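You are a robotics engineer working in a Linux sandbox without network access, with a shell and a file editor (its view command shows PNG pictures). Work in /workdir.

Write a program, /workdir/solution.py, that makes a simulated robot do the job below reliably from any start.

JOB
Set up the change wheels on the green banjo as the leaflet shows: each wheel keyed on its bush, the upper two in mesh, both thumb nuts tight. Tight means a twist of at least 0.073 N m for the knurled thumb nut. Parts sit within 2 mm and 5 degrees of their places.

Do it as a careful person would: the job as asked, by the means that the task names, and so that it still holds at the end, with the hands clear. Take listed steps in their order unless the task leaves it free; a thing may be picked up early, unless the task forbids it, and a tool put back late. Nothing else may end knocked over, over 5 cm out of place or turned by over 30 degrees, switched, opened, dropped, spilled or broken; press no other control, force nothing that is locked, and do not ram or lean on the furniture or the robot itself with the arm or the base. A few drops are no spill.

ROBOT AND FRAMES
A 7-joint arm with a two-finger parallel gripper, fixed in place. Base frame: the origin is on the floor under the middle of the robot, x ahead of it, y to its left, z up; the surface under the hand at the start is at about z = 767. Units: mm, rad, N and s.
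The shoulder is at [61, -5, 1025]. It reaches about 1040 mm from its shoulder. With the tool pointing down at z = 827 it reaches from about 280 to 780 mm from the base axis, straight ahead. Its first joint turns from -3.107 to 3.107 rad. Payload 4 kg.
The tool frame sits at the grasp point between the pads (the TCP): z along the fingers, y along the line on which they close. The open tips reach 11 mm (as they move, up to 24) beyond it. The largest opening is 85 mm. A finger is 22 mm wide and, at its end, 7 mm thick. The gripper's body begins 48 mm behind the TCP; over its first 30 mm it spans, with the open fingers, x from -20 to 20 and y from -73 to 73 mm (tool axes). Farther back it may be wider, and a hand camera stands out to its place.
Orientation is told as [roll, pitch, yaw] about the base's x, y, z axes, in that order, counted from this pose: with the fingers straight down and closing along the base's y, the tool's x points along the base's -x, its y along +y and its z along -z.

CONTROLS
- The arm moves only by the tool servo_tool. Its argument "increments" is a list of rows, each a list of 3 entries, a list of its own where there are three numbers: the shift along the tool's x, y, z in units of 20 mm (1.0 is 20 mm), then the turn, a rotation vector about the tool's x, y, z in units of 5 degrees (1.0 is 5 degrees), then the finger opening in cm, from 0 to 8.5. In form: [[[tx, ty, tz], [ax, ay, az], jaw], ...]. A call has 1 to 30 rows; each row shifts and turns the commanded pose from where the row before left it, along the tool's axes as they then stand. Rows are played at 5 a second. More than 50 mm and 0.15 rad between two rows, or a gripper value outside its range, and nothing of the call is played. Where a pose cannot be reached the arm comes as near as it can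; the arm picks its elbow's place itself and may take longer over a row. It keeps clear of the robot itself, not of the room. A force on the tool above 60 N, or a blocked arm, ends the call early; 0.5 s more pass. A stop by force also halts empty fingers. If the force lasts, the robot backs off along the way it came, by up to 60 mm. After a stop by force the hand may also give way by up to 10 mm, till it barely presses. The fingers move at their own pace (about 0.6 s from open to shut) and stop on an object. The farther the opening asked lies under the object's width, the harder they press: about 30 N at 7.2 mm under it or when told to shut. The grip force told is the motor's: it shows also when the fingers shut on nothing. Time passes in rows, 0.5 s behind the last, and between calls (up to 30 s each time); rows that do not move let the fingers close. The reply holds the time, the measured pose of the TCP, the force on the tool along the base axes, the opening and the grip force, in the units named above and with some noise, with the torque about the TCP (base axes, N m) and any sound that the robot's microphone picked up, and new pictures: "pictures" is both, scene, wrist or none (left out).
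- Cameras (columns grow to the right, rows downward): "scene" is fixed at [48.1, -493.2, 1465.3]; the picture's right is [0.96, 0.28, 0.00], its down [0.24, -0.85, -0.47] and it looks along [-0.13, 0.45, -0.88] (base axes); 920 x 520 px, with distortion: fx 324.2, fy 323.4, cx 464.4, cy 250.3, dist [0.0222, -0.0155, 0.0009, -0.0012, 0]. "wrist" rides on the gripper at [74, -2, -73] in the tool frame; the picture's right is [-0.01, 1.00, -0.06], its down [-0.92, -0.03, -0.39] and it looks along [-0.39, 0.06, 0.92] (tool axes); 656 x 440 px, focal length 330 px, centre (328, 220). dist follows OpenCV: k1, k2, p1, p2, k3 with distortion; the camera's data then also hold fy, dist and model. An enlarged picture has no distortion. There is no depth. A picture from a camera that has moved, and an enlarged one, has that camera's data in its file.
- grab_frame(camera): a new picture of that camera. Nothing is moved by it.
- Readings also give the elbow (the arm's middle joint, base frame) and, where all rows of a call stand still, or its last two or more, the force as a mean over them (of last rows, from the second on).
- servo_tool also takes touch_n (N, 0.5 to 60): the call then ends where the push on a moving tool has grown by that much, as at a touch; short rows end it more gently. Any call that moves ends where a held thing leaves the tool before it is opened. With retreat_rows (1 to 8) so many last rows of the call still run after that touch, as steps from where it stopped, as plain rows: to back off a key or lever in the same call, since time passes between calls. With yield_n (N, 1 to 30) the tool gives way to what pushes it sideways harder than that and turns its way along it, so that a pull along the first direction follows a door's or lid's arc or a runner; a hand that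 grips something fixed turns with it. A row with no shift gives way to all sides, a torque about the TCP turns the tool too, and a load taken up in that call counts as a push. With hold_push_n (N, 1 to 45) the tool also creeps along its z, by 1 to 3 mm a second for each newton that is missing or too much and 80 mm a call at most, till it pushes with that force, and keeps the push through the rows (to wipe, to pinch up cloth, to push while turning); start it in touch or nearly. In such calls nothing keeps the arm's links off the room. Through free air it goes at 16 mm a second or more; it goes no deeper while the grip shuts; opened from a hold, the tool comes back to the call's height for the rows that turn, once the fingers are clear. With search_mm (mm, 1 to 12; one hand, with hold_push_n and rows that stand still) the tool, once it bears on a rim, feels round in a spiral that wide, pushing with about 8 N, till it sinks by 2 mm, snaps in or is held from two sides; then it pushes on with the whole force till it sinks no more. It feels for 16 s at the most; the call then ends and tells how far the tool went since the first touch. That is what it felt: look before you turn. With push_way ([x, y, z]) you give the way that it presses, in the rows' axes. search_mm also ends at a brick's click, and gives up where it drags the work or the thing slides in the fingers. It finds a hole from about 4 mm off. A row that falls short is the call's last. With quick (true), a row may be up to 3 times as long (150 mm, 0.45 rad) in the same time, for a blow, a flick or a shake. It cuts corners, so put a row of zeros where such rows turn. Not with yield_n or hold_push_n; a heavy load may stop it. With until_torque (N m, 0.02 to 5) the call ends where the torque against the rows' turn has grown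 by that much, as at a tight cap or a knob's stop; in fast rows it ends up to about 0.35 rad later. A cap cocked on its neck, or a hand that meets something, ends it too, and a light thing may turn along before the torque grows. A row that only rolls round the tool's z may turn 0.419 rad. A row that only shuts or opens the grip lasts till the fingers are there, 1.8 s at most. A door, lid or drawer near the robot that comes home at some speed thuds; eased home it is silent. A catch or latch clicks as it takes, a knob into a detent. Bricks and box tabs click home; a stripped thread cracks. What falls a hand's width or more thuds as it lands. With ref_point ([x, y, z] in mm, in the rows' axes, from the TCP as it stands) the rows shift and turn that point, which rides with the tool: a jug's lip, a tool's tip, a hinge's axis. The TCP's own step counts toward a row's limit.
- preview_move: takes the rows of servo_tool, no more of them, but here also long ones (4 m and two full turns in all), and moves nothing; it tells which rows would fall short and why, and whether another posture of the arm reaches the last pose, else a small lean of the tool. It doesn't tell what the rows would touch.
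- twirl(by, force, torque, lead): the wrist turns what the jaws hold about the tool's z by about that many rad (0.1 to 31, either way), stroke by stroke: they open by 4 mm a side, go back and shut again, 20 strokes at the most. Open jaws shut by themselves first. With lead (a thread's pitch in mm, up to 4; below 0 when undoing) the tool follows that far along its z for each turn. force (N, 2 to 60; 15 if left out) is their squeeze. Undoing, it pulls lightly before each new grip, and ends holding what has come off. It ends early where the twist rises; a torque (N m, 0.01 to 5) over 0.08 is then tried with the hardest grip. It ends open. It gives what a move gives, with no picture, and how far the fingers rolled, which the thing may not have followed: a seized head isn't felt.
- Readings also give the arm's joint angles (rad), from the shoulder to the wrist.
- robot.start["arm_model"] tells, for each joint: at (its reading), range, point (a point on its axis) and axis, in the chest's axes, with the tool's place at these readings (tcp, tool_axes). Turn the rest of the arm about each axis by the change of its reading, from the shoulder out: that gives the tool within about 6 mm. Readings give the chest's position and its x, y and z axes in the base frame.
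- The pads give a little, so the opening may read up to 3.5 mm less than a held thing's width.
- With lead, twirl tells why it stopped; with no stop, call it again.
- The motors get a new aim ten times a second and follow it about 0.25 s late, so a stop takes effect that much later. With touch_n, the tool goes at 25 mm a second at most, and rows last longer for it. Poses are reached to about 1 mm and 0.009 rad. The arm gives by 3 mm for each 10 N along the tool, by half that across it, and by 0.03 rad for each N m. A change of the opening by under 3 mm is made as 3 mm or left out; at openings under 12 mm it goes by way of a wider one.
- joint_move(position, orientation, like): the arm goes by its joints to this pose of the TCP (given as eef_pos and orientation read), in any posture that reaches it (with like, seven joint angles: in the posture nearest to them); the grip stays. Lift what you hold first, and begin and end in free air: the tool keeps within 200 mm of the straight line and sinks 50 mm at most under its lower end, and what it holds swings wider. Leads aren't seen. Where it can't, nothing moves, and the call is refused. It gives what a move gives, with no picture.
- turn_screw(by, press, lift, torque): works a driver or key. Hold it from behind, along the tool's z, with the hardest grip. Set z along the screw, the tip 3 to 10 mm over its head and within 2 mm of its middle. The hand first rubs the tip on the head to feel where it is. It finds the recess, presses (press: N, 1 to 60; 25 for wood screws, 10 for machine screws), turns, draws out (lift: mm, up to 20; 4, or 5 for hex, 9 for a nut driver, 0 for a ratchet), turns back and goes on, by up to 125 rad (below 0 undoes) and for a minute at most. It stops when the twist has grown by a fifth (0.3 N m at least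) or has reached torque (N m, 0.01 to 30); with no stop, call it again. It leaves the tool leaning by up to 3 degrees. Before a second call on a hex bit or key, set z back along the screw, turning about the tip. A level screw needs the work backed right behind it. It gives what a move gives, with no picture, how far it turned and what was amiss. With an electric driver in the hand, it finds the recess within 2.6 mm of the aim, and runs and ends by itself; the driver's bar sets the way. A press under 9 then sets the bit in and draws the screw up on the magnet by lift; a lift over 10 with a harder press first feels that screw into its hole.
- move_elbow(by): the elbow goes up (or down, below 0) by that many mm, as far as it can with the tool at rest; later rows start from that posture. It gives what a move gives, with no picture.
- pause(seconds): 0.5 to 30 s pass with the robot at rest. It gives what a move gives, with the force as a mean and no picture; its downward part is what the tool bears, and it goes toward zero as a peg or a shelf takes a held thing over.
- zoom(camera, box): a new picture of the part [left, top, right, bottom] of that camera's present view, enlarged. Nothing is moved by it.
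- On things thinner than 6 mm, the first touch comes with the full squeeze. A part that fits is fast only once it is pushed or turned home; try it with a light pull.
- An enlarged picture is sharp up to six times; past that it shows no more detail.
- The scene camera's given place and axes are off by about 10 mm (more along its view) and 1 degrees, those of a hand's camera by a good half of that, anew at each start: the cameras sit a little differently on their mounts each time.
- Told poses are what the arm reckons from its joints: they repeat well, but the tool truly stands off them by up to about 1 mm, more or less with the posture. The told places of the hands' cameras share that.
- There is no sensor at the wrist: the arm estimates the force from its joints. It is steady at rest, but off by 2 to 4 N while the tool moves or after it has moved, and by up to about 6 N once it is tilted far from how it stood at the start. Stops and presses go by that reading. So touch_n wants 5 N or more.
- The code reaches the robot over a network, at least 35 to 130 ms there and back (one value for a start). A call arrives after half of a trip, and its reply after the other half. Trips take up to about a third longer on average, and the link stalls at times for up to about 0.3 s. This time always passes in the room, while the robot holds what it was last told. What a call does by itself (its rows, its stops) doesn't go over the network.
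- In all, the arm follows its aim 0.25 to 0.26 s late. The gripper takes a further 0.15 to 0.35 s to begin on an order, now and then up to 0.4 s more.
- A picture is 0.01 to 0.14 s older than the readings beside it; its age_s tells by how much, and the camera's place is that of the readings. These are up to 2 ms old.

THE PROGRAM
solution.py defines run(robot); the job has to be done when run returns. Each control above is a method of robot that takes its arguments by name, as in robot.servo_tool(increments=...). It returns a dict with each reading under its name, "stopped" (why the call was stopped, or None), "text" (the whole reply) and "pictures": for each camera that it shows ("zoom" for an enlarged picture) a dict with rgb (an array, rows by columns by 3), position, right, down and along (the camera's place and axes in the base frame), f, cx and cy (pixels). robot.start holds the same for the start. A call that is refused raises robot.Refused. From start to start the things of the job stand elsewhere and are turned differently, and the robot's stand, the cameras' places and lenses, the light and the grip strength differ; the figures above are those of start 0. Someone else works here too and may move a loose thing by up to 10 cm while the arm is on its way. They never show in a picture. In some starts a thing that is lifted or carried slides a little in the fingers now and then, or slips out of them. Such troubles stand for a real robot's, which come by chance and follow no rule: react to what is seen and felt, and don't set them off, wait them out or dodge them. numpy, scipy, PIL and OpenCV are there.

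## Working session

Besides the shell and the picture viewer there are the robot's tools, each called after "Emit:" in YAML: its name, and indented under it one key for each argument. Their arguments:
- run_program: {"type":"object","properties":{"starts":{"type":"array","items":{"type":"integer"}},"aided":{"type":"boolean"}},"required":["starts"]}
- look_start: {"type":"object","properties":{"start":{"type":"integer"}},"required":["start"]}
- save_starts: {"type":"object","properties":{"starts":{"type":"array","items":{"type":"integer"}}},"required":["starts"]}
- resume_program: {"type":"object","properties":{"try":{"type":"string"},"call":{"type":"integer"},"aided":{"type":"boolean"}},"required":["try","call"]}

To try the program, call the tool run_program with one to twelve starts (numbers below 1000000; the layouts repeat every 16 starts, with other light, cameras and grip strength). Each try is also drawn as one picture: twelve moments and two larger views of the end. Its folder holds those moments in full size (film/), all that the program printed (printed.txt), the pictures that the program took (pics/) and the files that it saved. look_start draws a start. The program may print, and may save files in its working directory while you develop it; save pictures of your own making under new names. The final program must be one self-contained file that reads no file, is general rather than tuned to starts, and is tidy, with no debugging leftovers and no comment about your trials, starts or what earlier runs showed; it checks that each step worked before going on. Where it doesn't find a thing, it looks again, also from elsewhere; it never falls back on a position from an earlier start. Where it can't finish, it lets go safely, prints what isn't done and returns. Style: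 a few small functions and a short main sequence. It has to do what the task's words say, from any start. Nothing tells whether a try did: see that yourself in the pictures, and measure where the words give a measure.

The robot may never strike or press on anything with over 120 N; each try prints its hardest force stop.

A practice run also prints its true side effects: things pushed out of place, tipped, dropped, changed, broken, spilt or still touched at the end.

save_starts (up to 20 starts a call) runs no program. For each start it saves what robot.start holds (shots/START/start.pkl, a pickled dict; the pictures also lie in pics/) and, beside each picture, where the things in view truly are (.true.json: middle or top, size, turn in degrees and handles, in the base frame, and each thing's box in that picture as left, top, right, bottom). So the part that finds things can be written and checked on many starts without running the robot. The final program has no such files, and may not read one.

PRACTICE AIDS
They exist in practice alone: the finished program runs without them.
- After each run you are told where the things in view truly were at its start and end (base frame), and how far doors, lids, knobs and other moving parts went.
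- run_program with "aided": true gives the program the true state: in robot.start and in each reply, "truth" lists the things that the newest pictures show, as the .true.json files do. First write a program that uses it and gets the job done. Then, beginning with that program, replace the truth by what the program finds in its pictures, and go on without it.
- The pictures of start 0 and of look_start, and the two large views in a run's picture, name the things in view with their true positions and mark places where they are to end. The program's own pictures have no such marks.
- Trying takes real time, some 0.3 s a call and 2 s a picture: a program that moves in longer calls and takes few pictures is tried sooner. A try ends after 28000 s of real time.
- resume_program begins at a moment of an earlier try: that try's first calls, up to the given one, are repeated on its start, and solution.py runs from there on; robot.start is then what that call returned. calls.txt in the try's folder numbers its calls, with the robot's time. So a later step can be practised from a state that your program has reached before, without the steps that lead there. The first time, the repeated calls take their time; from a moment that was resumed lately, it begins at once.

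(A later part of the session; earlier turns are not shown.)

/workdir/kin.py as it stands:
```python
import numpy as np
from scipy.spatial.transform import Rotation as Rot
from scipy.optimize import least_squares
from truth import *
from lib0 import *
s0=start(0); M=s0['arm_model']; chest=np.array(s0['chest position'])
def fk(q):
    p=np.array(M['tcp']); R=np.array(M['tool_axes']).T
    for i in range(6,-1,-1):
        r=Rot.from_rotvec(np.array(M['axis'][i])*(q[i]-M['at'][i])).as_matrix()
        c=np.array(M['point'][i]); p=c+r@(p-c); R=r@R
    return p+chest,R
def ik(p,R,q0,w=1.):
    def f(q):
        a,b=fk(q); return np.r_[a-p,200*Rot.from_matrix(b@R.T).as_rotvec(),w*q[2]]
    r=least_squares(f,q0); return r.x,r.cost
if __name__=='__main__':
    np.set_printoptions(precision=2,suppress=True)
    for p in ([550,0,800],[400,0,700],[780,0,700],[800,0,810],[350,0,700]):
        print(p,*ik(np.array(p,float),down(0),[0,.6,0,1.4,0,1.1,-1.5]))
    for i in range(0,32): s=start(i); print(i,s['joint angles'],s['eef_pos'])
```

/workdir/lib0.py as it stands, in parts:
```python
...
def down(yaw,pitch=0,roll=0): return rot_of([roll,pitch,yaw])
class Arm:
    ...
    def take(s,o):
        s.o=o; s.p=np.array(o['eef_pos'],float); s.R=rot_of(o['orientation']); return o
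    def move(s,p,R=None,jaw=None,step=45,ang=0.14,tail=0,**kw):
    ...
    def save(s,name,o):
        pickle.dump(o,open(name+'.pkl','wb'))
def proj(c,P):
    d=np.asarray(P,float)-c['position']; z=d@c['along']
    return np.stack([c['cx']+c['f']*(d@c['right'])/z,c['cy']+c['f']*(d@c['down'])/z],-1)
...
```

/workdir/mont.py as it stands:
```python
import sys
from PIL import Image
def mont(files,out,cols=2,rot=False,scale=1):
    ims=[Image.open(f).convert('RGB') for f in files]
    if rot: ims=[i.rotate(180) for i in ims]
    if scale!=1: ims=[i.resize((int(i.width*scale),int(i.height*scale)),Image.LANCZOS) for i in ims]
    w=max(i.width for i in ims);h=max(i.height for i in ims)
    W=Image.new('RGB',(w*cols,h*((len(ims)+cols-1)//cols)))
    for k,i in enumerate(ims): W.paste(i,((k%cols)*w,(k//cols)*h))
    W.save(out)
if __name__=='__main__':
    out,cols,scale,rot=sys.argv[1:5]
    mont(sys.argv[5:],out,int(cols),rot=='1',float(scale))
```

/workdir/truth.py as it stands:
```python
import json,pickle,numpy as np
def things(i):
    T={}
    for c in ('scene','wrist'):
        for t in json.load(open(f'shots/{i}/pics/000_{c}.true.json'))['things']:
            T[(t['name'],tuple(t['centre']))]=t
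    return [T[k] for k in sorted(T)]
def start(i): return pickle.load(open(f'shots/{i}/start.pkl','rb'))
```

Emit:
run_program:
  starts: [0]

```text
start 0: the program ran to its end; ended at 134 s after 158 calls; force stops 0; side effects: none; picture: runs/007_start0/film.png
truly, at the start (base frame, mm): gear banjo middle [567.0, 85.0, 796.0], turned 26.0 degrees; keyed bush middle [703.0, -272.0, 779.0], turned -142.0 degrees; keyed bush middle [570.0, -135.0, 791.0], turned -37.0 degrees; thirty tooth wheel middle [500.0, 313.0, 784.0], turned 10.0 degrees; twenty-four tooth wheel middle [592.0, -85.0, 784.0], turned -163.0 degrees; twenty tooth wheel middle [705.0, 186.0, 784.0], turned 58.0 degrees; thirty-six tooth wheel middle [704.0, 324.0, 784.0], turned -30.0 degrees; knurled thumb nut middle [611.0, -203.0, 787.0], turned 1.0 degrees; knurled thumb nut middle [619.0, -305.0, 775.0], turned -48.0 degrees; bush and nut board middle [652.0, -156.0, 777.0], turned -76.0 degrees; thirty-three tooth wheel middle [721.0, -139.0, 784.0], turned -70.0 degrees; change wheel train leaflet middle [894.0, 34.0, 914.0], turned -87.0 degrees; twenty-seven tooth wheel middle [554.0, 223.0, 784.0], turned -72.0 degrees
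truly, at the end (base frame, mm): gear banjo middle [567.0, 85.0, 796.0], turned 26.0 degrees; keyed bush middle [703.0, -272.0, 779.0], turned -142.0 degrees; keyed bush middle [570.0, -135.0, 791.0], turned -37.0 degrees; thirty tooth wheel middle [500.0, 313.0, 784.0], turned 10.0 degrees; twenty-four tooth wheel middle [592.0, -85.0, 784.0], turned -163.0 degrees; twenty tooth wheel middle [705.0, 186.0, 784.0], turned 58.0 degrees; thirty-six tooth wheel middle [704.0, 324.0, 784.0], turned -30.0 degrees; knurled thumb nut middle [611.0, -203.0, 787.0], turned 1.0 degrees; knurled thumb nut middle [619.0, -305.0, 775.0], turned -48.0 degrees; change wheel board middle [597.0, 276.0, 776.0], turned -86.0 degrees; twenty-seven tooth wheel middle [554.0, 223.0, 784.0], turned -72.0 degrees; change wheel train leaflet middle [894.0, 34.0, 914.0], turned -87.0 degrees
.065, -2.405] None
bush 1.7 [-0.054, 0.705, 0.271, 1.508, -0.215, 0.956, -1.316] None
bush 3.1 [-0.33, 0.661, -0.117, 1.587, 0.096, 0.897, -0.122] None
bush 4.5 [-0.579, 0.754, -0.473, 1.496, 0.387, 0.986, 1.101] None
bush 5.8 [-0.689, 0.897, -0.794, 1.384, 0.661, 1.129, 2.204] None
nut 5.8 [-0.688, 1.011, -0.749, 1.112, 0.656, 1.244, 2.297] None
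nut 4.5 [-0.632, 0.883, -0.476, 1.25, 0.408, 1.101, 1.126] None
nut 3.1 [-0.419, 0.785, -0.117, 1.356, 0.096, 1.0, -0.11] None
nut 1.7 [-0.195, 0.833, 0.229, 1.258, -0.192, 1.07, -1.351] None
nut 0.4 [-0.087, 0.927, 0.546, 1.145, -0.463, 1.187, -2.468] None
w24 0.4 [0.133, 0.82, 0.515, 1.377, -0.431, 1.052, -2.445] None
w24 1.7 [-0.016, 0.737, 0.175, 1.47, -0.147, 0.949, -1.368] None
w24 3.1 [-0.284, 0.705, -0.208, 1.55, 0.171, 0.902, -0.185] None
w24 4.5 [-0.518, 0.808, -0.555, 1.464, 0.468, 1.0, 1.049] None
w24 5.8 [-0.6, 0.958, -0.855, 1.342, 0.733, 1.166, 2.176] None
nut2 5.8 [-0.766, 1.145, -0.78, 0.836, 0.709, 1.365, 2.363] None
nut2 4.5 [-0.759, 1.025, -0.55, 1.007, 0.494, 1.225, 1.131] None
nut2 3.1 [-0.616, 0.922, -0.248, 1.129, 0.218, 1.112, -0.175] None
nut2 1.7 [-0.417, 0.962, 0.106, 1.009, -0.093, 1.176, -1.428] None
nut2 0.4 [-0.354, 1.044, 0.367, 0.862, -0.328, 1.283, -2.599] None
studA 0.4 [0.325, 0.702, 0.243, 1.475, -0.183, 0.983, -2.616] None
studA 1.7 [0.147, 0.656, -0.105, 1.562, 0.086, 0.927, -1.557] None
studA 3.1 [-0.148, 0.672, -0.501, 1.634, 0.382, 0.932, -0.368] None
studA 4.5 [-0.361, 0.819, -0.843, 1.553, 0.67, 1.077, 0.866] None
studA 5.8 [-0.4, 0.99, -1.107, 1.443, 0.899, 1.262, 2.026] None
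studB 5.8 [-0.297, 1.059, -1.093, 1.248, 0.92, 1.346, 2.098] None
studB 4.5 [-0.281, 0.904, -0.841, 1.368, 0.691, 1.175, 0.909] None
studB 3.1 [-0.112, 0.763, -0.525, 1.464, 0.419, 1.023, -0.365] None
studB 1.7 [0.14, 0.747, -0.159, 1.382, 0.126, 1.019, -1.578] None
studB 0.4 [0.293, 0.796, 0.175, 1.276, -0.141, 1.08, -2.658] None
w30 0.4 [0.675, 0.789, 0.075, 1.356, -0.061, 0.998, -2.714] None
w30 1.7 [0.513, 0.761, -0.26, 1.45, 0.222, 0.958, -1.655] None
w30 3.1 [0.264, 0.794, -0.618, 1.531, 0.524, 0.986, -0.456] None
w30 4.5 [0.089, 0.953, -0.948, 1.445, 0.81, 1.159, 0.808] None
w30 5.8 [0.086, 1.114, -1.18, 1.325, 1.014, 1.346, 2.019] None
w20 1.4 [0.202, 1.079, -0.244, 0.75, 0.223, 1.332, -1.833] None
w20 0.3 [0.265, 1.065, -0.044, 0.757, 0.042, 1.318, -2.855] None
w36 0.3 [0.461, 1.33, -0.033, 0.157, 0.033, 1.655, -2.845] None
w36 1.4 [0.459, 1.333, -0.075, 0.154, 0.075, 1.655, -1.747] None
```

```bash
cd /workdir; R=$(ls -d runs/* | tail -1); echo $R; ls -la $R; python3 -c "
import pickle,numpy as np,cv2
D=pickle.load(open('$R/D.pkl','rb'))
Z=[cv2.resize(d['rgb'][:,88:568],(262,240),interpolation=cv2.INTER_AREA) for d in D if d['kind']=='zoom']
Z=Z[:15]+Z[15:25]+Z[30:31]+Z[35:]
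while len(Z)%5: Z.append(Z[0]*0)
cv2.imwrite('my/a.png',np.vstack([np.hstack(Z[i:i+5]) for i in range(0,len(Z),5)])[...,::-1])
"
```

```text
runs/007_start0
total 69676
drwxr-xr-x 4 agent agent     4096 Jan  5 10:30 .
drwxr-xr-x 6 agent agent     4096 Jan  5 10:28 ..
-rw-r--r-- 1 agent agent 69883128 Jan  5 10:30 D.pkl
-rw-r--r-- 1 agent agent     3160 Jan  1  1970 calls.txt
drwxr-xr-x 2 agent agent     4096 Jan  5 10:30 film
-rw-r--r-- 1 agent agent  1423567 Jan  1  1970 film.png
drwxr-xr-x 2 agent agent    12288 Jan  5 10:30 pics
-rw-r--r-- 1 agent agent     2547 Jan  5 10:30 printed.txt
-rw-r--r-- 1 agent agent     3201 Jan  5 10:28 solution.py
```

View /workdir/my/a.png

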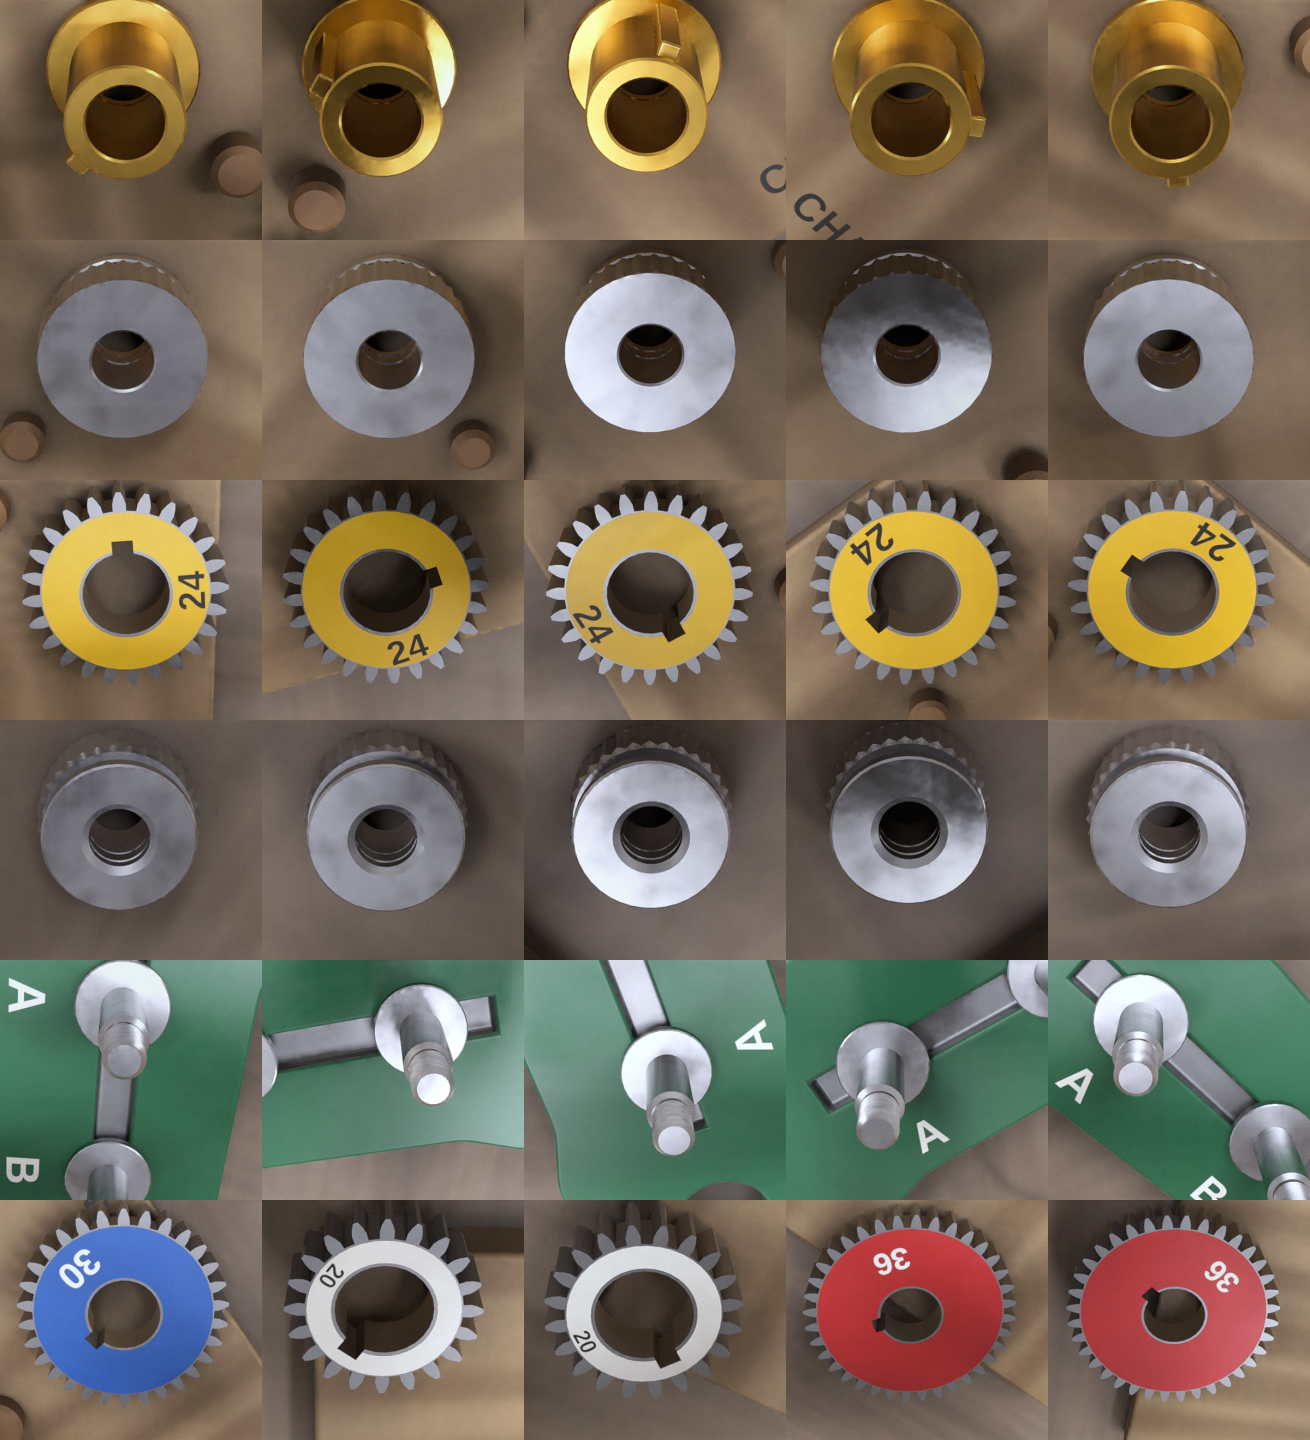

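```bash
cd /workdir; cat > cal0.py <<'E'
import pickle,numpy as np,cv2,itertools,time
from scipy.spatial.transform import Rotation as Rot
from scipy.optimize import least_squares
np.set_printoptions(precision=3,suppress=True,linewidth=200)
D=pickle.load(open('runs/007_start0/D.pkl','rb'))
W=[d for d in D if d['kind']=='wrist']
sift=cv2.SIFT_create(800,contrastThreshold=0.015,enable_precise_upscale=True)
for d in W:
    k,de=sift.detectAndCompute(cv2.cvtColor(d['rgb'],cv2.COLOR_RGB2GRAY),None)
    d['uv']=np.array([x.pt for x in k]); d['de']=de
    d['Rc']=np.stack([d['right'],d['down'],d['along']],1)
def ray(d,uv): return np.c_[(uv+.5-[d['cx'],d['cy']])/d['f'],np.ones(len(uv))]
I=[];J=[];A=[];B=[]
bf=cv2.BFMatcher()
for i,j in itertools.combinations(range(len(W)),2):
    if not 25<np.linalg.norm(W[i]['position']-W[j]['position'])<260: continue
    m=[a for a,b in bf.knnMatch(W[i]['de'],W[j]['de'],k=2) if a.distance<.7*b.distance]
    if not m: continue
    A.append(ray(W[i],W[i]['uv'][[x.queryIdx for x in m]]));B.append(ray(W[j],W[j]['uv'][[x.trainIdx for x in m]]));I+=[i]*len(m);J+=[j]*len(m)
A=np.vstack(A);B=np.vstack(B);I=np.array(I);J=np.array(J)
Rs=np.array([d['Rc'] for d in W]);Ps=np.array([d['position'] for d in W])
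def tri(x):
    R=Rs@Rot.from_rotvec(x[3:6]/1000).as_matrix(); P=Ps+Rs@x[:3]
    k=np.array([1+x[6]/1000,1+x[6]/1000,1])
    a=np.einsum('nij,nj->ni',R[I],A*k);b=np.einsum('nij,nj->ni',R[J],B*k)
    n=np.cross(a,b); d=P[J]-P[I]; nn=(n*n).sum(1)
    ta=(np.cross(d,b)*n).sum(1)/nn; tb=(np.cross(d,a)*n).sum(1)/nn
    return P[I]+a*ta[:,None],(d*n).sum(1)/np.sqrt(nn),ta,tb
X,g,ta,tb=tri(np.zeros(7)); ok=(abs(g)<12)&(ta>60)&(tb>60)&(ta<500)&(tb<500)
A,B,I,J=A[ok],B[ok],I[ok],J[ok]; print(ok.sum(),len(ok))
x=np.zeros(7)
for wf in (100,1e-3):
  for sc in (2,.5,.2):
    x=least_squares(lambda x:np.r_[tri(x)[1],x[:6]*.02,x[6]*wf],x,loss='cauchy',f_scale=sc).x
    X,g,_,_=tri(x); print(x,np.median(abs(g)),W[-1]['Rc']@x[:3])
  h,e=np.histogram(X[abs(g)<.3,2],np.arange(755,800,1)); print(dict(zip(e.tolist(),h.tolist())))
  if wf==100: np.save('my/cal0.npy',x)
E
time python3 cal0.py
```

```text
5393 19042
[  1.728   2.984  -3.798  -8.763  -0.537 -12.124   0.   ] 0.317809823267277 [1.291 1.421 4.757]
[  1.65    2.706  -3.284  -9.301  -0.265 -11.818  -0.   ] 0.31437374564068427 [1.234 1.38  4.172]
[  1.582   2.529  -2.95   -9.603  -0.029 -11.829  -0.   ] 0.3145564665543497 [1.2   1.337 3.792]
{755: 0, 756: 0, 757: 0, 758: 0, 759: 0, 760: 1, 761: 1, 762: 1, 763: 0, 764: 1, 765: 1, 766: 2, 767: 4, 768: 0, 769: 3, 770: 8, 771: 2, 772: 2, 773: 4, 774: 20, 775: 23, 776: 7, 777: 13, 778: 7, 779: 9, 780: 11, 781: 22, 782: 113, 783: 893, 784: 194, 785: 58, 786: 27, 787: 22, 788: 28, 789: 411, 790: 106, 791: 22, 792: 68, 793: 339, 794: 133, 795: 15, 796: 3, 797: 2, 798: 1}
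[  1.804   3.509  -3.557  -7.429  -0.678 -12.054   7.157] 0.3282922213538886 [1.87  1.493 4.743]
[  1.634   2.589  -3.373  -9.618  -0.239 -11.839  -1.782] 0.3159934857512675 [1.091 1.363 4.208]
[  1.563   2.337  -2.993 -10.027  -0.034 -11.872  -2.465] 0.31409843519948455 [1.006 1.321 3.756]
{755: 0, 756: 0, 757: 0, 758: 0, 759: 1, 760: 1, 761: 1, 762: 0, 763: 1, 764: 1, 765: 0, 766: 4, 767: 2, 768: 2, 769: 3, 770: 7, 771: 1, 772: 2, 773: 8, 774: 28, 775: 13, 776: 12, 777: 10, 778: 4, 779: 10, 780: 11, 781: 25, 782: 294, 783: 841, 784: 79, 785: 50, 786: 30, 787: 9, 788: 91, 789: 405, 790: 56, 791: 23, 792: 140, 793: 339, 794: 56, 795: 10, 796: 2, 797: 1, 798: 4}
real	0m3.893s
user	0m5.955s
sys	0m0.410s
```

View /workdir/runs/007_start0/film.png

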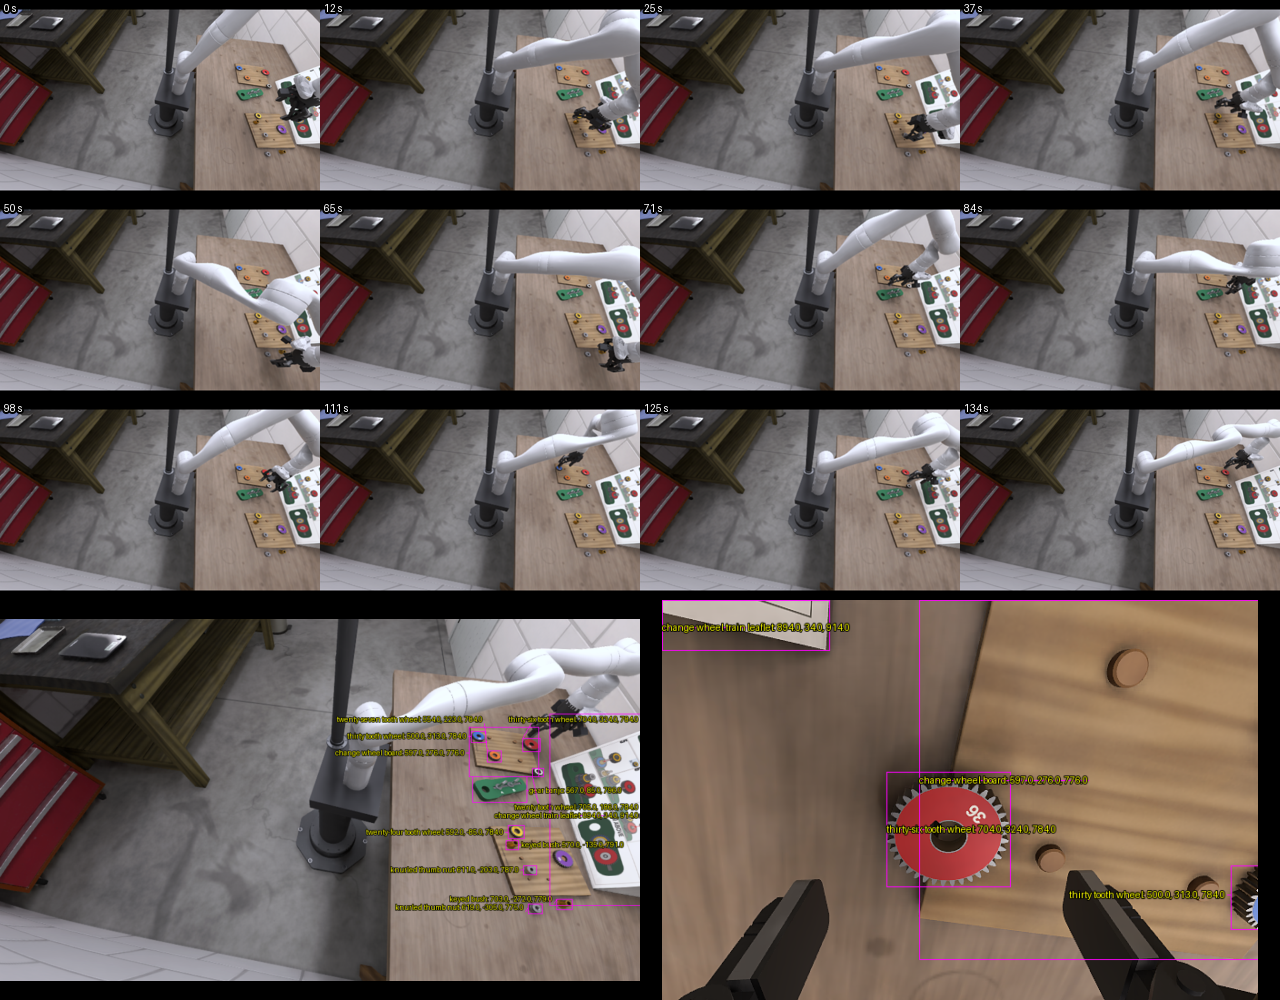

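```bash
cd /workdir; cat > dims.py <<'E'
import pickle,numpy as np,cv2,sys
from scipy.spatial.transform import Rotation as Rot
from scipy.optimize import least_squares
from scipy.ndimage import gaussian_filter1d
np.set_printoptions(precision=3,suppress=True,linewidth=200)
x=np.load('my/cal0.npy')
D=pickle.load(open('runs/007_start0/D.pkl','rb'))
d=D[-1]; Rc0=np.stack([d['right'],d['down'],d['along']],1)
x[:3]+=Rc0.T@[0,0,-4.0]
for n in ('bush','nut','nut2','studs'):
    D.append(dict(pickle.load(open(f'runs/003_start0/{n}.pkl','rb'))['pictures']['zoom'],tag={'studs':'studB'}.get(n,n),kind='zoom'))
class V:
    def __init__(s,d):
        R=np.stack([d['right'],d['down'],d['along']],1)
        s.p=d['position']+R@x[:3]; s.R=R@Rot.from_rotvec(x[3:6]/1000).as_matrix(); s.f=d['f']; s.c=np.array([d['cx'],d['cy']])-.5; s.rgb=d['rgb']
    def px(s,P):
        q=(P-s.p)@s.R; return s.c+s.f*q[...,:2]/q[...,2:]
def views(tag): return [V(d) for d in D if d['tag']==tag and d['kind']=='zoom']
def samp(im,uv): return cv2.remap(im,uv[...,0].astype('f4'),uv[...,1].astype('f4'),cv2.INTER_LINEAR,borderMode=cv2.BORDER_REPLICATE)
def ring(c,r,a): return np.asarray(c)+np.stack([r*np.cos(a),r*np.sin(a),0*a*r],-1)
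def fitc(vs,c,r,ws=(2,1,.5,.3,.2),free='xyzr'):
    a=np.linspace(0,2*np.pi,120,endpoint=False); p=np.r_[c,r].astype(float)
    for w in ws:
        obs=[]
        for v in vs:
            t=np.linspace(-w,w,81); uv=v.px(ring(p[:3],p[3]+t[None],a[:,None]))
            pr=samp(cv2.GaussianBlur(v.rgb.astype('f4'),(0,0),1),uv); g=np.linalg.norm(gaussian_filter1d(pr,2,axis=1,order=1),axis=2)
            k=g.argmax(1); u=uv[np.arange(len(a)),k]; obs.append((v,np.c_[(u-v.c)/v.f,np.ones(len(a))]@v.R.T))
        idx=['xyzr'.index(k) for k in free]
        def f(y):
            q=p.copy(); q[idx]=y
            return np.concatenate([np.linalg.norm((v.p+d*((q[2]-v.p[2])/d[:,2:]))[:,:2]-q[:2],axis=1)-q[3] for v,d in obs])
        p[idx]=least_squares(f,p[idx],loss='cauchy',f_scale=w/4).x
    return p,np.median(abs(f(p[idx])))
if __name__=='__main__':
    out=[]
    for tag,c,r in (('w24',[592,-85,790],15.8),('w30',[500,313,790],20.5),('w20',[705,186,790],12.9),('w36',[704,324,790],25.2)):
        vs=views(tag); p,e=fitc(vs,c,r,(2,1,1),'xyzr' if len(vs)>2 else 'xyr'); print(tag,p,e)
        for v in vs:
            q,e=fitc([v],p[:3],p[3],(1,.5,.3),'xyr'); print('   ',q,round(e,3))
        g=np.arange(-300,300)*.05; X,Y=np.meshgrid(g+14,g[170:430])
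        yaw=np.radians(dict(w24=-163,w30=10,w20=58,w36=-30)[tag])
        P=q[:3]+np.stack([X,Y,0*X],-1)@Rot.from_euler('z',yaw).as_matrix().T
        im=samp(v.rgb,v.px(P)).copy()
        for k in range(0,29): cv2.line(im,(20+20*k,120 if k%5 else 110),(20+20*k,130),(0,255,0)); 
        for k in range(-6,7): cv2.line(im,(150,130+20*k),(160,130+20*k),(0,255,0))
        out.append(im)
    cv2.imwrite('my/a.png',np.vstack([np.hstack(out[:2]),np.hstack(out[2:])])[...,::-1])
    for tag,c,r in (('studA',[562,83,789],11.2),('studB',[604,103,789],11.2),('studA',[562,83,825],2.8),('studB',[604,103,825],2.8),('nut',[611,-203,796],11.6),('nut2',[619,-305,783],11),('bush',[570,-135,804],5.3)):
        vs=views(tag)[:5]; p,e=fitc(vs,c,r,(2,1,1,.7)); print(tag,p,e)
E
python3 dims.py
```

```text
w24 [592.012 -85.09  789.613  16.454] 0.16228827675570834
    [592.061 -85.006 789.613  16.41 ] 0.035
    [592.088 -85.031 789.613  16.383] 0.031
    [591.954 -85.033 789.613  16.387] 0.048
    [592.295 -85.27  789.613  16.429] 0.033
    [591.811 -85.157 789.613  16.386] 0.026
w30 [500.736 312.481 789.487  21.111] 0.16705315399771514
    [500.686 312.79  789.487  21.061] 0.037
    [500.629 312.337 789.487  21.007] 0.035
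    [500.851 312.434 789.487  21.035] 0.035
    [500.992 312.534 789.487  21.029] 0.05
    [500.556 312.39  789.487  21.042] 0.04
w20 [705.207 185.492 790.     13.262] 0.15278380175758421
    [705.407 185.128 790.     13.231] 0.023
    [705.167 185.645 790.     13.261] 0.015
w36 [703.862 323.232 790.     25.637] 0.17813588746475162
    [703.72  323.237 790.     25.54 ] 0.041
    [704.106 323.387 790.     25.592] 0.057
studA [560.085  83.463 789.938  10.788] 0.3549406385516898
studB [602.043 102.205 791.676  11.042] 0.35088970331251534
studA [562.445  82.427 827.012   1.96 ] 0.3099011647987312
studB [602.711 101.527 823.224   3.094] 0.3435320349201998
nut [ 611.244 -203.58   795.689   12.18 ] 0.0570350302455811
nut2 [ 618.78  -305.499  782.698   11.317] 0.08441096093598333
bush [ 570.384 -134.939  803.168    5.492] 0.14935249889896163
```

View /workdir/my/a.png

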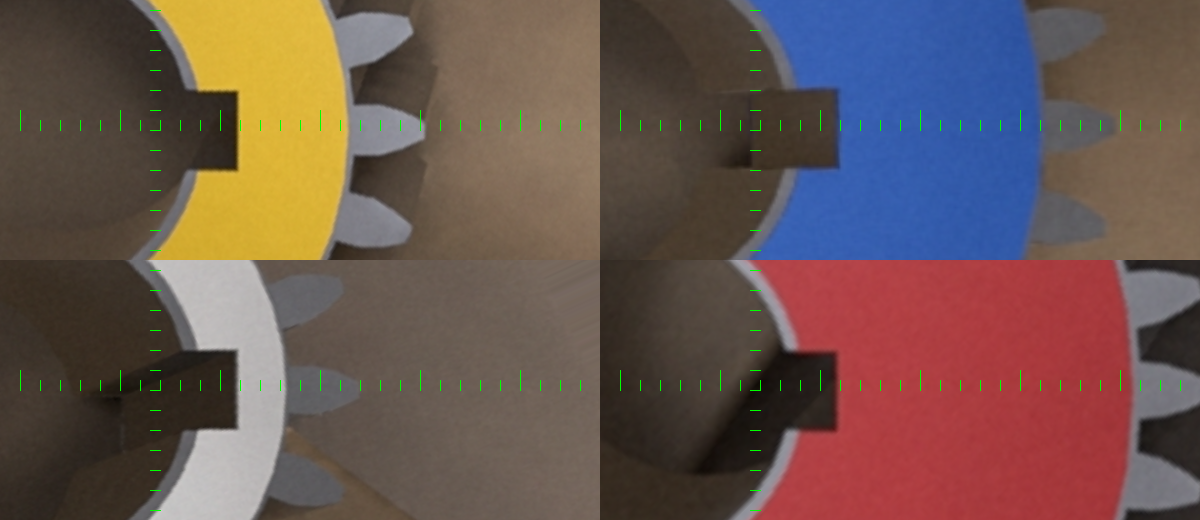

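```bash
cd /workdir; cat > dims2.py <<'E'
from dims import *
S=1.035
out=[]
for tag,c,H in (('bush',[570.38,-134.94,779.2],27),('nut',[611.24,-203.58,779.2],27),('studB',[603.3,102.6,767+17*S],42),('nut2',[618.78,-305.5,766.6],27)):
    v=views(tag)[-1]; d=np.array(c)-v.p; d[2]=0; d/=np.linalg.norm(d); e=np.cross(d,[0,0,1])
    X,Z=np.meshgrid(np.arange(-208,208)/16,np.arange(H*16,-32,-1)/16)
    im=samp(v.rgb,v.px(c+S*(X[...,None]*e+Z[...,None]*np.array([0,0,1])))).copy()
    im=(255*(im/255)**.7).astype('u1')
    for k in range(-13,13): cv2.line(im,(208+16*k,H*16-(4 if k%5 else 12)),(208+16*k,H*16),(0,255,0))
    for k in range(0,H):
        for x0 in (208-11*16,208,208+11*16): cv2.line(im,(x0,(H-k)*16),(x0+(4 if k%5 else 12),(H-k)*16),(0,255,0))
    out.append(im)
vs=views('bush')
for v in (vs[2],vs[3]):
    q,e=fitc([v],[570.38,-134.94,803.4],5.5,(1,.5),'xyr'); print(q)
    X,Y=np.meshgrid(np.arange(-208,208)/16,np.arange(-176,176)/16)
    im=samp(v.rgb,v.px(q[:3]+S*np.stack([X,Y,0*X],-1)@Rot.from_euler('z',np.radians(-37)).as_matrix().T)).copy()
    for k in range(-13,13): cv2.line(im,(208+16*k,176-(4 if k%5 else 12)),(208+16*k,176),(0,0,255));cv2.line(im,(208-(4 if k%5 else 12),176+16*k),(208,176+16*k),(0,0,255))
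    out.append(im)
W=np.zeros((930,416*3,3),'u1'); W[:464,:416]=out[0]; W[464:928,:416]=out[1]; W[:704,416:832]=out[2]; W[:352,832:]=out[4]; W[352:704,832:]=out[5]; W[704:,416:832]=out[3][130:356]
cv2.imwrite('my/a.png',W[...,::-1])
E
python3 dims2.py
```

```text
[ 570.786 -135.12   803.4      5.496]
[ 570.191 -134.837  803.4      5.453]
```

View /workdir/my/a.png

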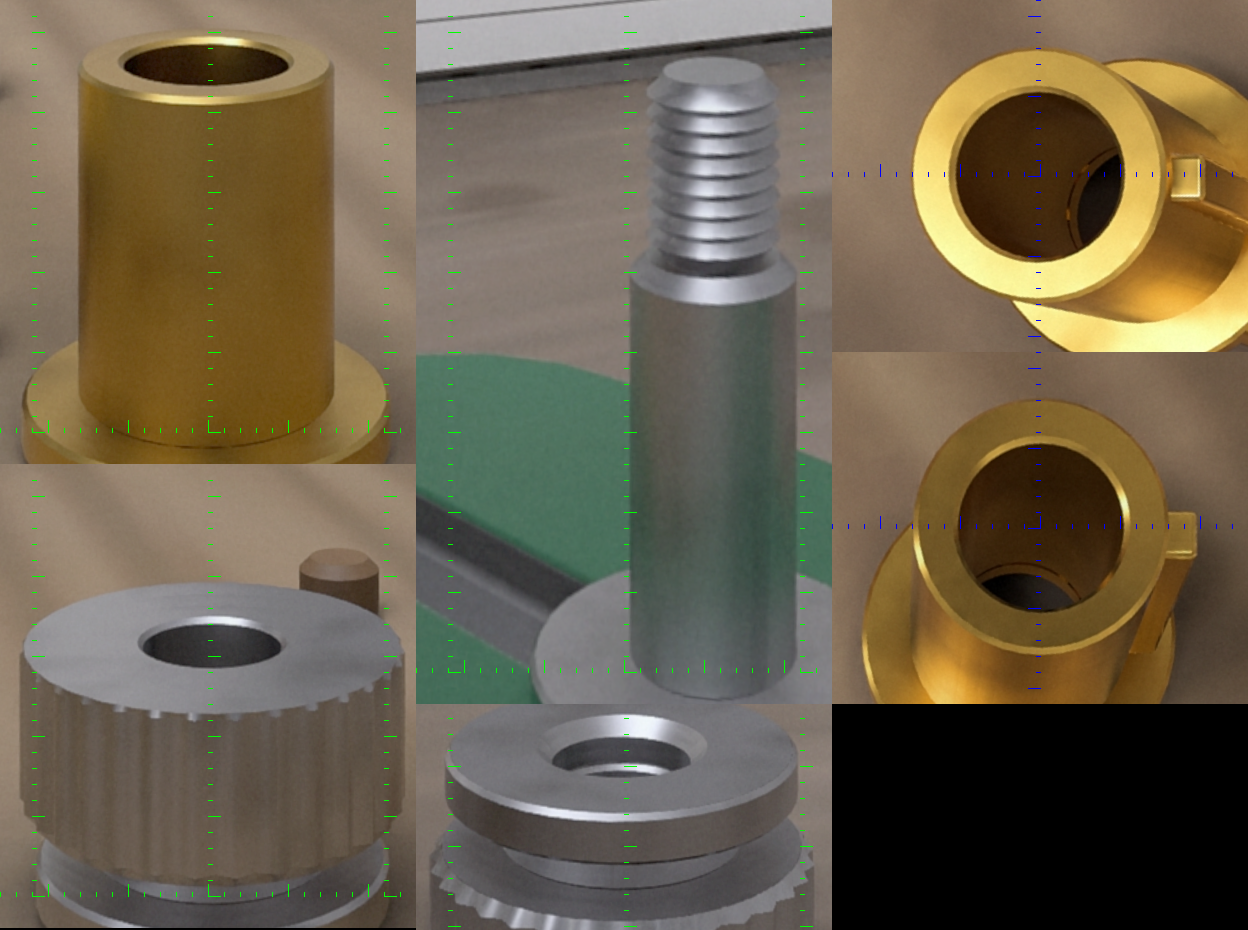

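```bash
cd /workdir
python3 -c "
from truth import *
import numpy as np
for i in range(0,56):
    s=start(i); q=s['joint angles']; b=[t for t in things(i) if 'banjo' in t['name']][0]
    h=s['eef_pos'][2]-b['foot_top_z'][0]
    if q[1]<0.1 or abs(q[2])>1.2 or q[5]<.5 or abs(q[4])>1: print(i,q,s['eef_pos'],int(h))
H=[start(i)['eef_pos'][2]-[t for t in things(i) if 'banjo' in t['name']][0]['foot_top_z'][0] for i in range(56)]
print(min(H),max(H)); R=[np.hypot(*start(i)['eef_pos'][:2]) for i in range(56)]; print(min(R),max(R))
"
```

```text
7 [-1.145, 0.08, 0.031, 1.497, -0.002, 1.564, -1.965] [196.6, -320.9, 1132.6] 343
12 [-0.77, 0.756, -1.353, 1.531, 0.74, 1.449, 2.527] [509.9, -20.3, 992.5] 333
18 [2.206, -0.895, 1.321, 1.662, 0.867, 1.707, 2.279] [459.1, -15.8, 1030.7] 332
48 [2.154, -0.86, 1.367, 1.667, 0.841, 1.662, 2.347] [458.9, -31.6, 1027.7] 260
244.39999999999998 351.5
376.33544876878125 585.4870194974437
```

```bash
cd /workdir; df -h . | tail -1; cat lib0.py > solution.py; cat >> solution.py <<'E'
def run(robot):
    a=Arm(robot)
    np.set_printoptions(precision=2,suppress=True,linewidth=200)
    c=robot.start['pictures']['scene']
    az=np.arctan2(a.p[1],a.p[0]-60)
    for r,dz in ((400,0),(400,60),(350,100)):
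      try:
        o=a.take(robot.joint_move(position=[60+r*np.cos(az),r*np.sin(az),a.p[2]+dz],orientation=[0,0,az+.5],like=[az,.4,0,1.6,0,1.1,-2.6])); print(o['text']); break
      except robot.Refused as e: print('refused',e)
    a.cp,a.cR=a.p,a.R
    sg=np.sign(c['position'][1])
    for k,(y,j) in enumerate(((.5,8.5),(1.5,8.5),(1.5,2.4),(2.5,2.4),(3.5,2.4),(4.5,2.4))):
        P=np.array([420,sg*200,1150.])
        a.move(P,down(y+sg*.5),jaw=j,tail=3)
        u,v=proj(c,P+[0,0,80]); o=robot.zoom(camera='scene',box=[max(0,u-130),max(0,v-75),min(920,u+130),min(520,v+75)])
        cv2.imwrite(f'h{k}.png',o['pictures']['zoom']['rgb'][...,::-1])
    o=robot.move_elbow(by=100); print(o['text'])
E
```

```text
/dev/vda        252G  1.7G   80G   3% /
```

Emit:
run_program:
  starts: [18,12]

```text
start 18: the program ran to its end; ended at 33 s after 14 calls; force stops 0; side effects: none; picture: runs/008_start18/film.png
truly, at the start (base frame, mm): gear banjo middle [526.0, -356.0, 725.0], turned 134.0 degrees; keyed bush middle [375.0, -451.0, 721.0], turned -74.0 degrees; keyed bush middle [382.0, -524.0, 721.0], turned 45.0 degrees; thirty tooth wheel middle [639.0, -99.0, 714.0], turned 136.0 degrees; twenty-four tooth wheel middle [448.0, -437.0, 714.0], turned -151.0 degrees; twenty tooth wheel middle [702.0, -226.0, 714.0], turned 137.0 degrees; thirty-six tooth wheel middle [704.0, -94.0, 712.0], turned 54.0 degrees; knurled thumb nut middle [523.0, -477.0, 706.0], turned -69.0 degrees; knurled thumb nut middle [295.0, -563.0, 706.0], turned -66.0 degrees; twenty-seven tooth wheel middle [606.0, -206.0, 714.0], turned -111.0 degrees; change wheel board middle [668.0, -193.0, 707.0], turned -125.0 degrees
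truly, at the end (base frame, mm): gear banjo middle [526.0, -356.0, 725.0], turned 134.0 degrees; keyed bush middle [375.0, -451.0, 721.0], turned -74.0 degrees; keyed bush middle [382.0, -524.0, 721.0], turned 45.0 degrees; thirty tooth wheel middle [639.0, -99.0, 714.0], turned 136.0 degrees; twenty-four tooth wheel middle [448.0, -437.0, 714.0], turned -151.0 degrees; twenty tooth wheel middle [702.0, -226.0, 714.0], turned 137.0 degrees; thirty-six tooth wheel middle [704.0, -94.0, 712.0], turned 54.0 degrees; knurled thumb nut middle [523.0, -477.0, 706.0], turned -69.0 degrees; knurled thumb nut middle [295.0, -563.0, 706.0], turned -66.0 degrees
t: 14.8
eef_pos: [459.5, -16.0, 1030.7]
orientation: [-0.005, 0.0, 0.461]
ft_force: [0.1, 1.2, 1.1]
ft_torque: [-0.25, -0.05, 0.19]
width: 85.2
finger_force: 0.2
joint angles: [0.042, 0.236, 0.105, 1.639, -0.021, 1.265, -2.615]
elbow: [159.1, -1.0, 1433.8]
chest position: [0.0, 0.0, 1024.7]
chest axes: [[1.0, 0.0, 0.0], [0.0, 1.0, 0.0], [0.0, 0.0, 1.0]]
t: 32.8
eef_pos: [420.5, 199.8, 1150.7]
orientation: [0.0, 0.005, -1.285]
ft_force: [-0.3, 0.8, 0.2]
ft_torque: [-0.17, -0.22, 0.21]
width: 24.8
finger_force: 0.0
joint angles: [0.103, 0.284, -0.574, 1.234, 0.148, 1.663, 1.213]
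elbow: [175.1, 5.0, 1430.1]
out of reach, approached as far as the arm can: row 1
chest position: [0.0, 0.0, 1024.7]
chest axes: [[1.0, 0.0, 0.0], [0.0, 1.0, 0.0], [0.0, 0.0, 1.0]]

start 12: the program crashed; ended at 18 s after 3 calls; force stops 0; side effects: none; picture: runs/008_start12/film.png
truly, at the start (base frame, mm): gear banjo middle [444.0, -271.0, 686.0], turned -12.0 degrees; keyed bush middle [364.0, -549.0, 682.0], turned 146.0 degrees; keyed bush middle [297.0, -428.0, 682.0], turned -58.0 degrees; thirty tooth wheel middle [606.0, -65.0, 676.0], turned -151.0 degrees; twenty-four tooth wheel middle [360.0, -461.0, 676.0], turned -35.0 degrees; twenty tooth wheel middle [594.0, -190.0, 676.0], turned 110.0 degrees; thirty-six tooth wheel middle [669.0, -217.0, 676.0], turned -107.0 degrees; knurled thumb nut middle [295.0, -540.0, 679.0], turned 135.0 degrees; knurled thumb nut middle [396.0, -360.0, 667.0], turned 15.0 degrees; twenty-seven tooth wheel middle [574.0, -134.0, 676.0], turned -126.0 degrees; change wheel board middle [637.0, -137.0, 668.0], turned -140.0 degrees
truly, at the end (base frame, mm): gear banjo middle [444.0, -271.0, 686.0], turned -12.0 degrees; keyed bush middle [364.0, -549.0, 682.0], turned 146.0 degrees; keyed bush middle [297.0, -428.0, 682.0], turned -58.0 degrees; thirty tooth wheel middle [606.0, -65.0, 676.0], turned -151.0 degrees; twenty-four tooth wheel middle [360.0, -461.0, 676.0], turned -35.0 degrees; twenty tooth wheel middle [594.0, -190.0, 676.0], turned 110.0 degrees; thirty-six tooth wheel middle [669.0, -217.0, 676.0], turned -107.0 degrees; knurled thumb nut middle [295.0, -540.0, 679.0], turned 135.0 degrees; knurled thumb nut middle [396.0, -360.0, 667.0], turned 15.0 degrees
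t: 15.6
eef_pos: [459.7, -17.8, 992.7]
orientation: [0.002, 0.0, 0.456]
ft_force: [-0.7, 1.5, 1.1]
ft_torque: [-0.12, 0.06, 0.02]
width: 85.2
finger_force: 0.1
joint angles: [-0.019, 0.272, 0.037, 1.719, -0.012, 1.154, -2.625]
elbow: [173.1, -8.0, 1429.9]
chest position: [-0.1, -0.1, 1025.0]
chest axes: [[1.0, 0.0, 0.0], [0.0, 1.0, 0.0], [0.0, 0.0, 1.0]]
Traceback (most recent call last):
  File "solution.py", line 56, in run
    u,v=proj(c,P+[0,0,80]); o=robot.zoom(camera='scene',box=[max(0,u-130),max(0,v-75),min(920,u+130),min(520,v+75)])
                              ~~~~~~~~~~^^^^^^^^^^^^^^^^^^^^^^^^^^^^^^^^^^^^^^^^^^^^^^^^^^^^^^^^^^^^^^^^^^^^^^^^^^^^
Refused: -29.111845516329026 is not a number from 0 to 520
```

```bash
cd /workdir; R=runs/008_start18; python3 mont.py my/a.png 3 0.66 0 $R/h?.png
```

```text
(no output)
```

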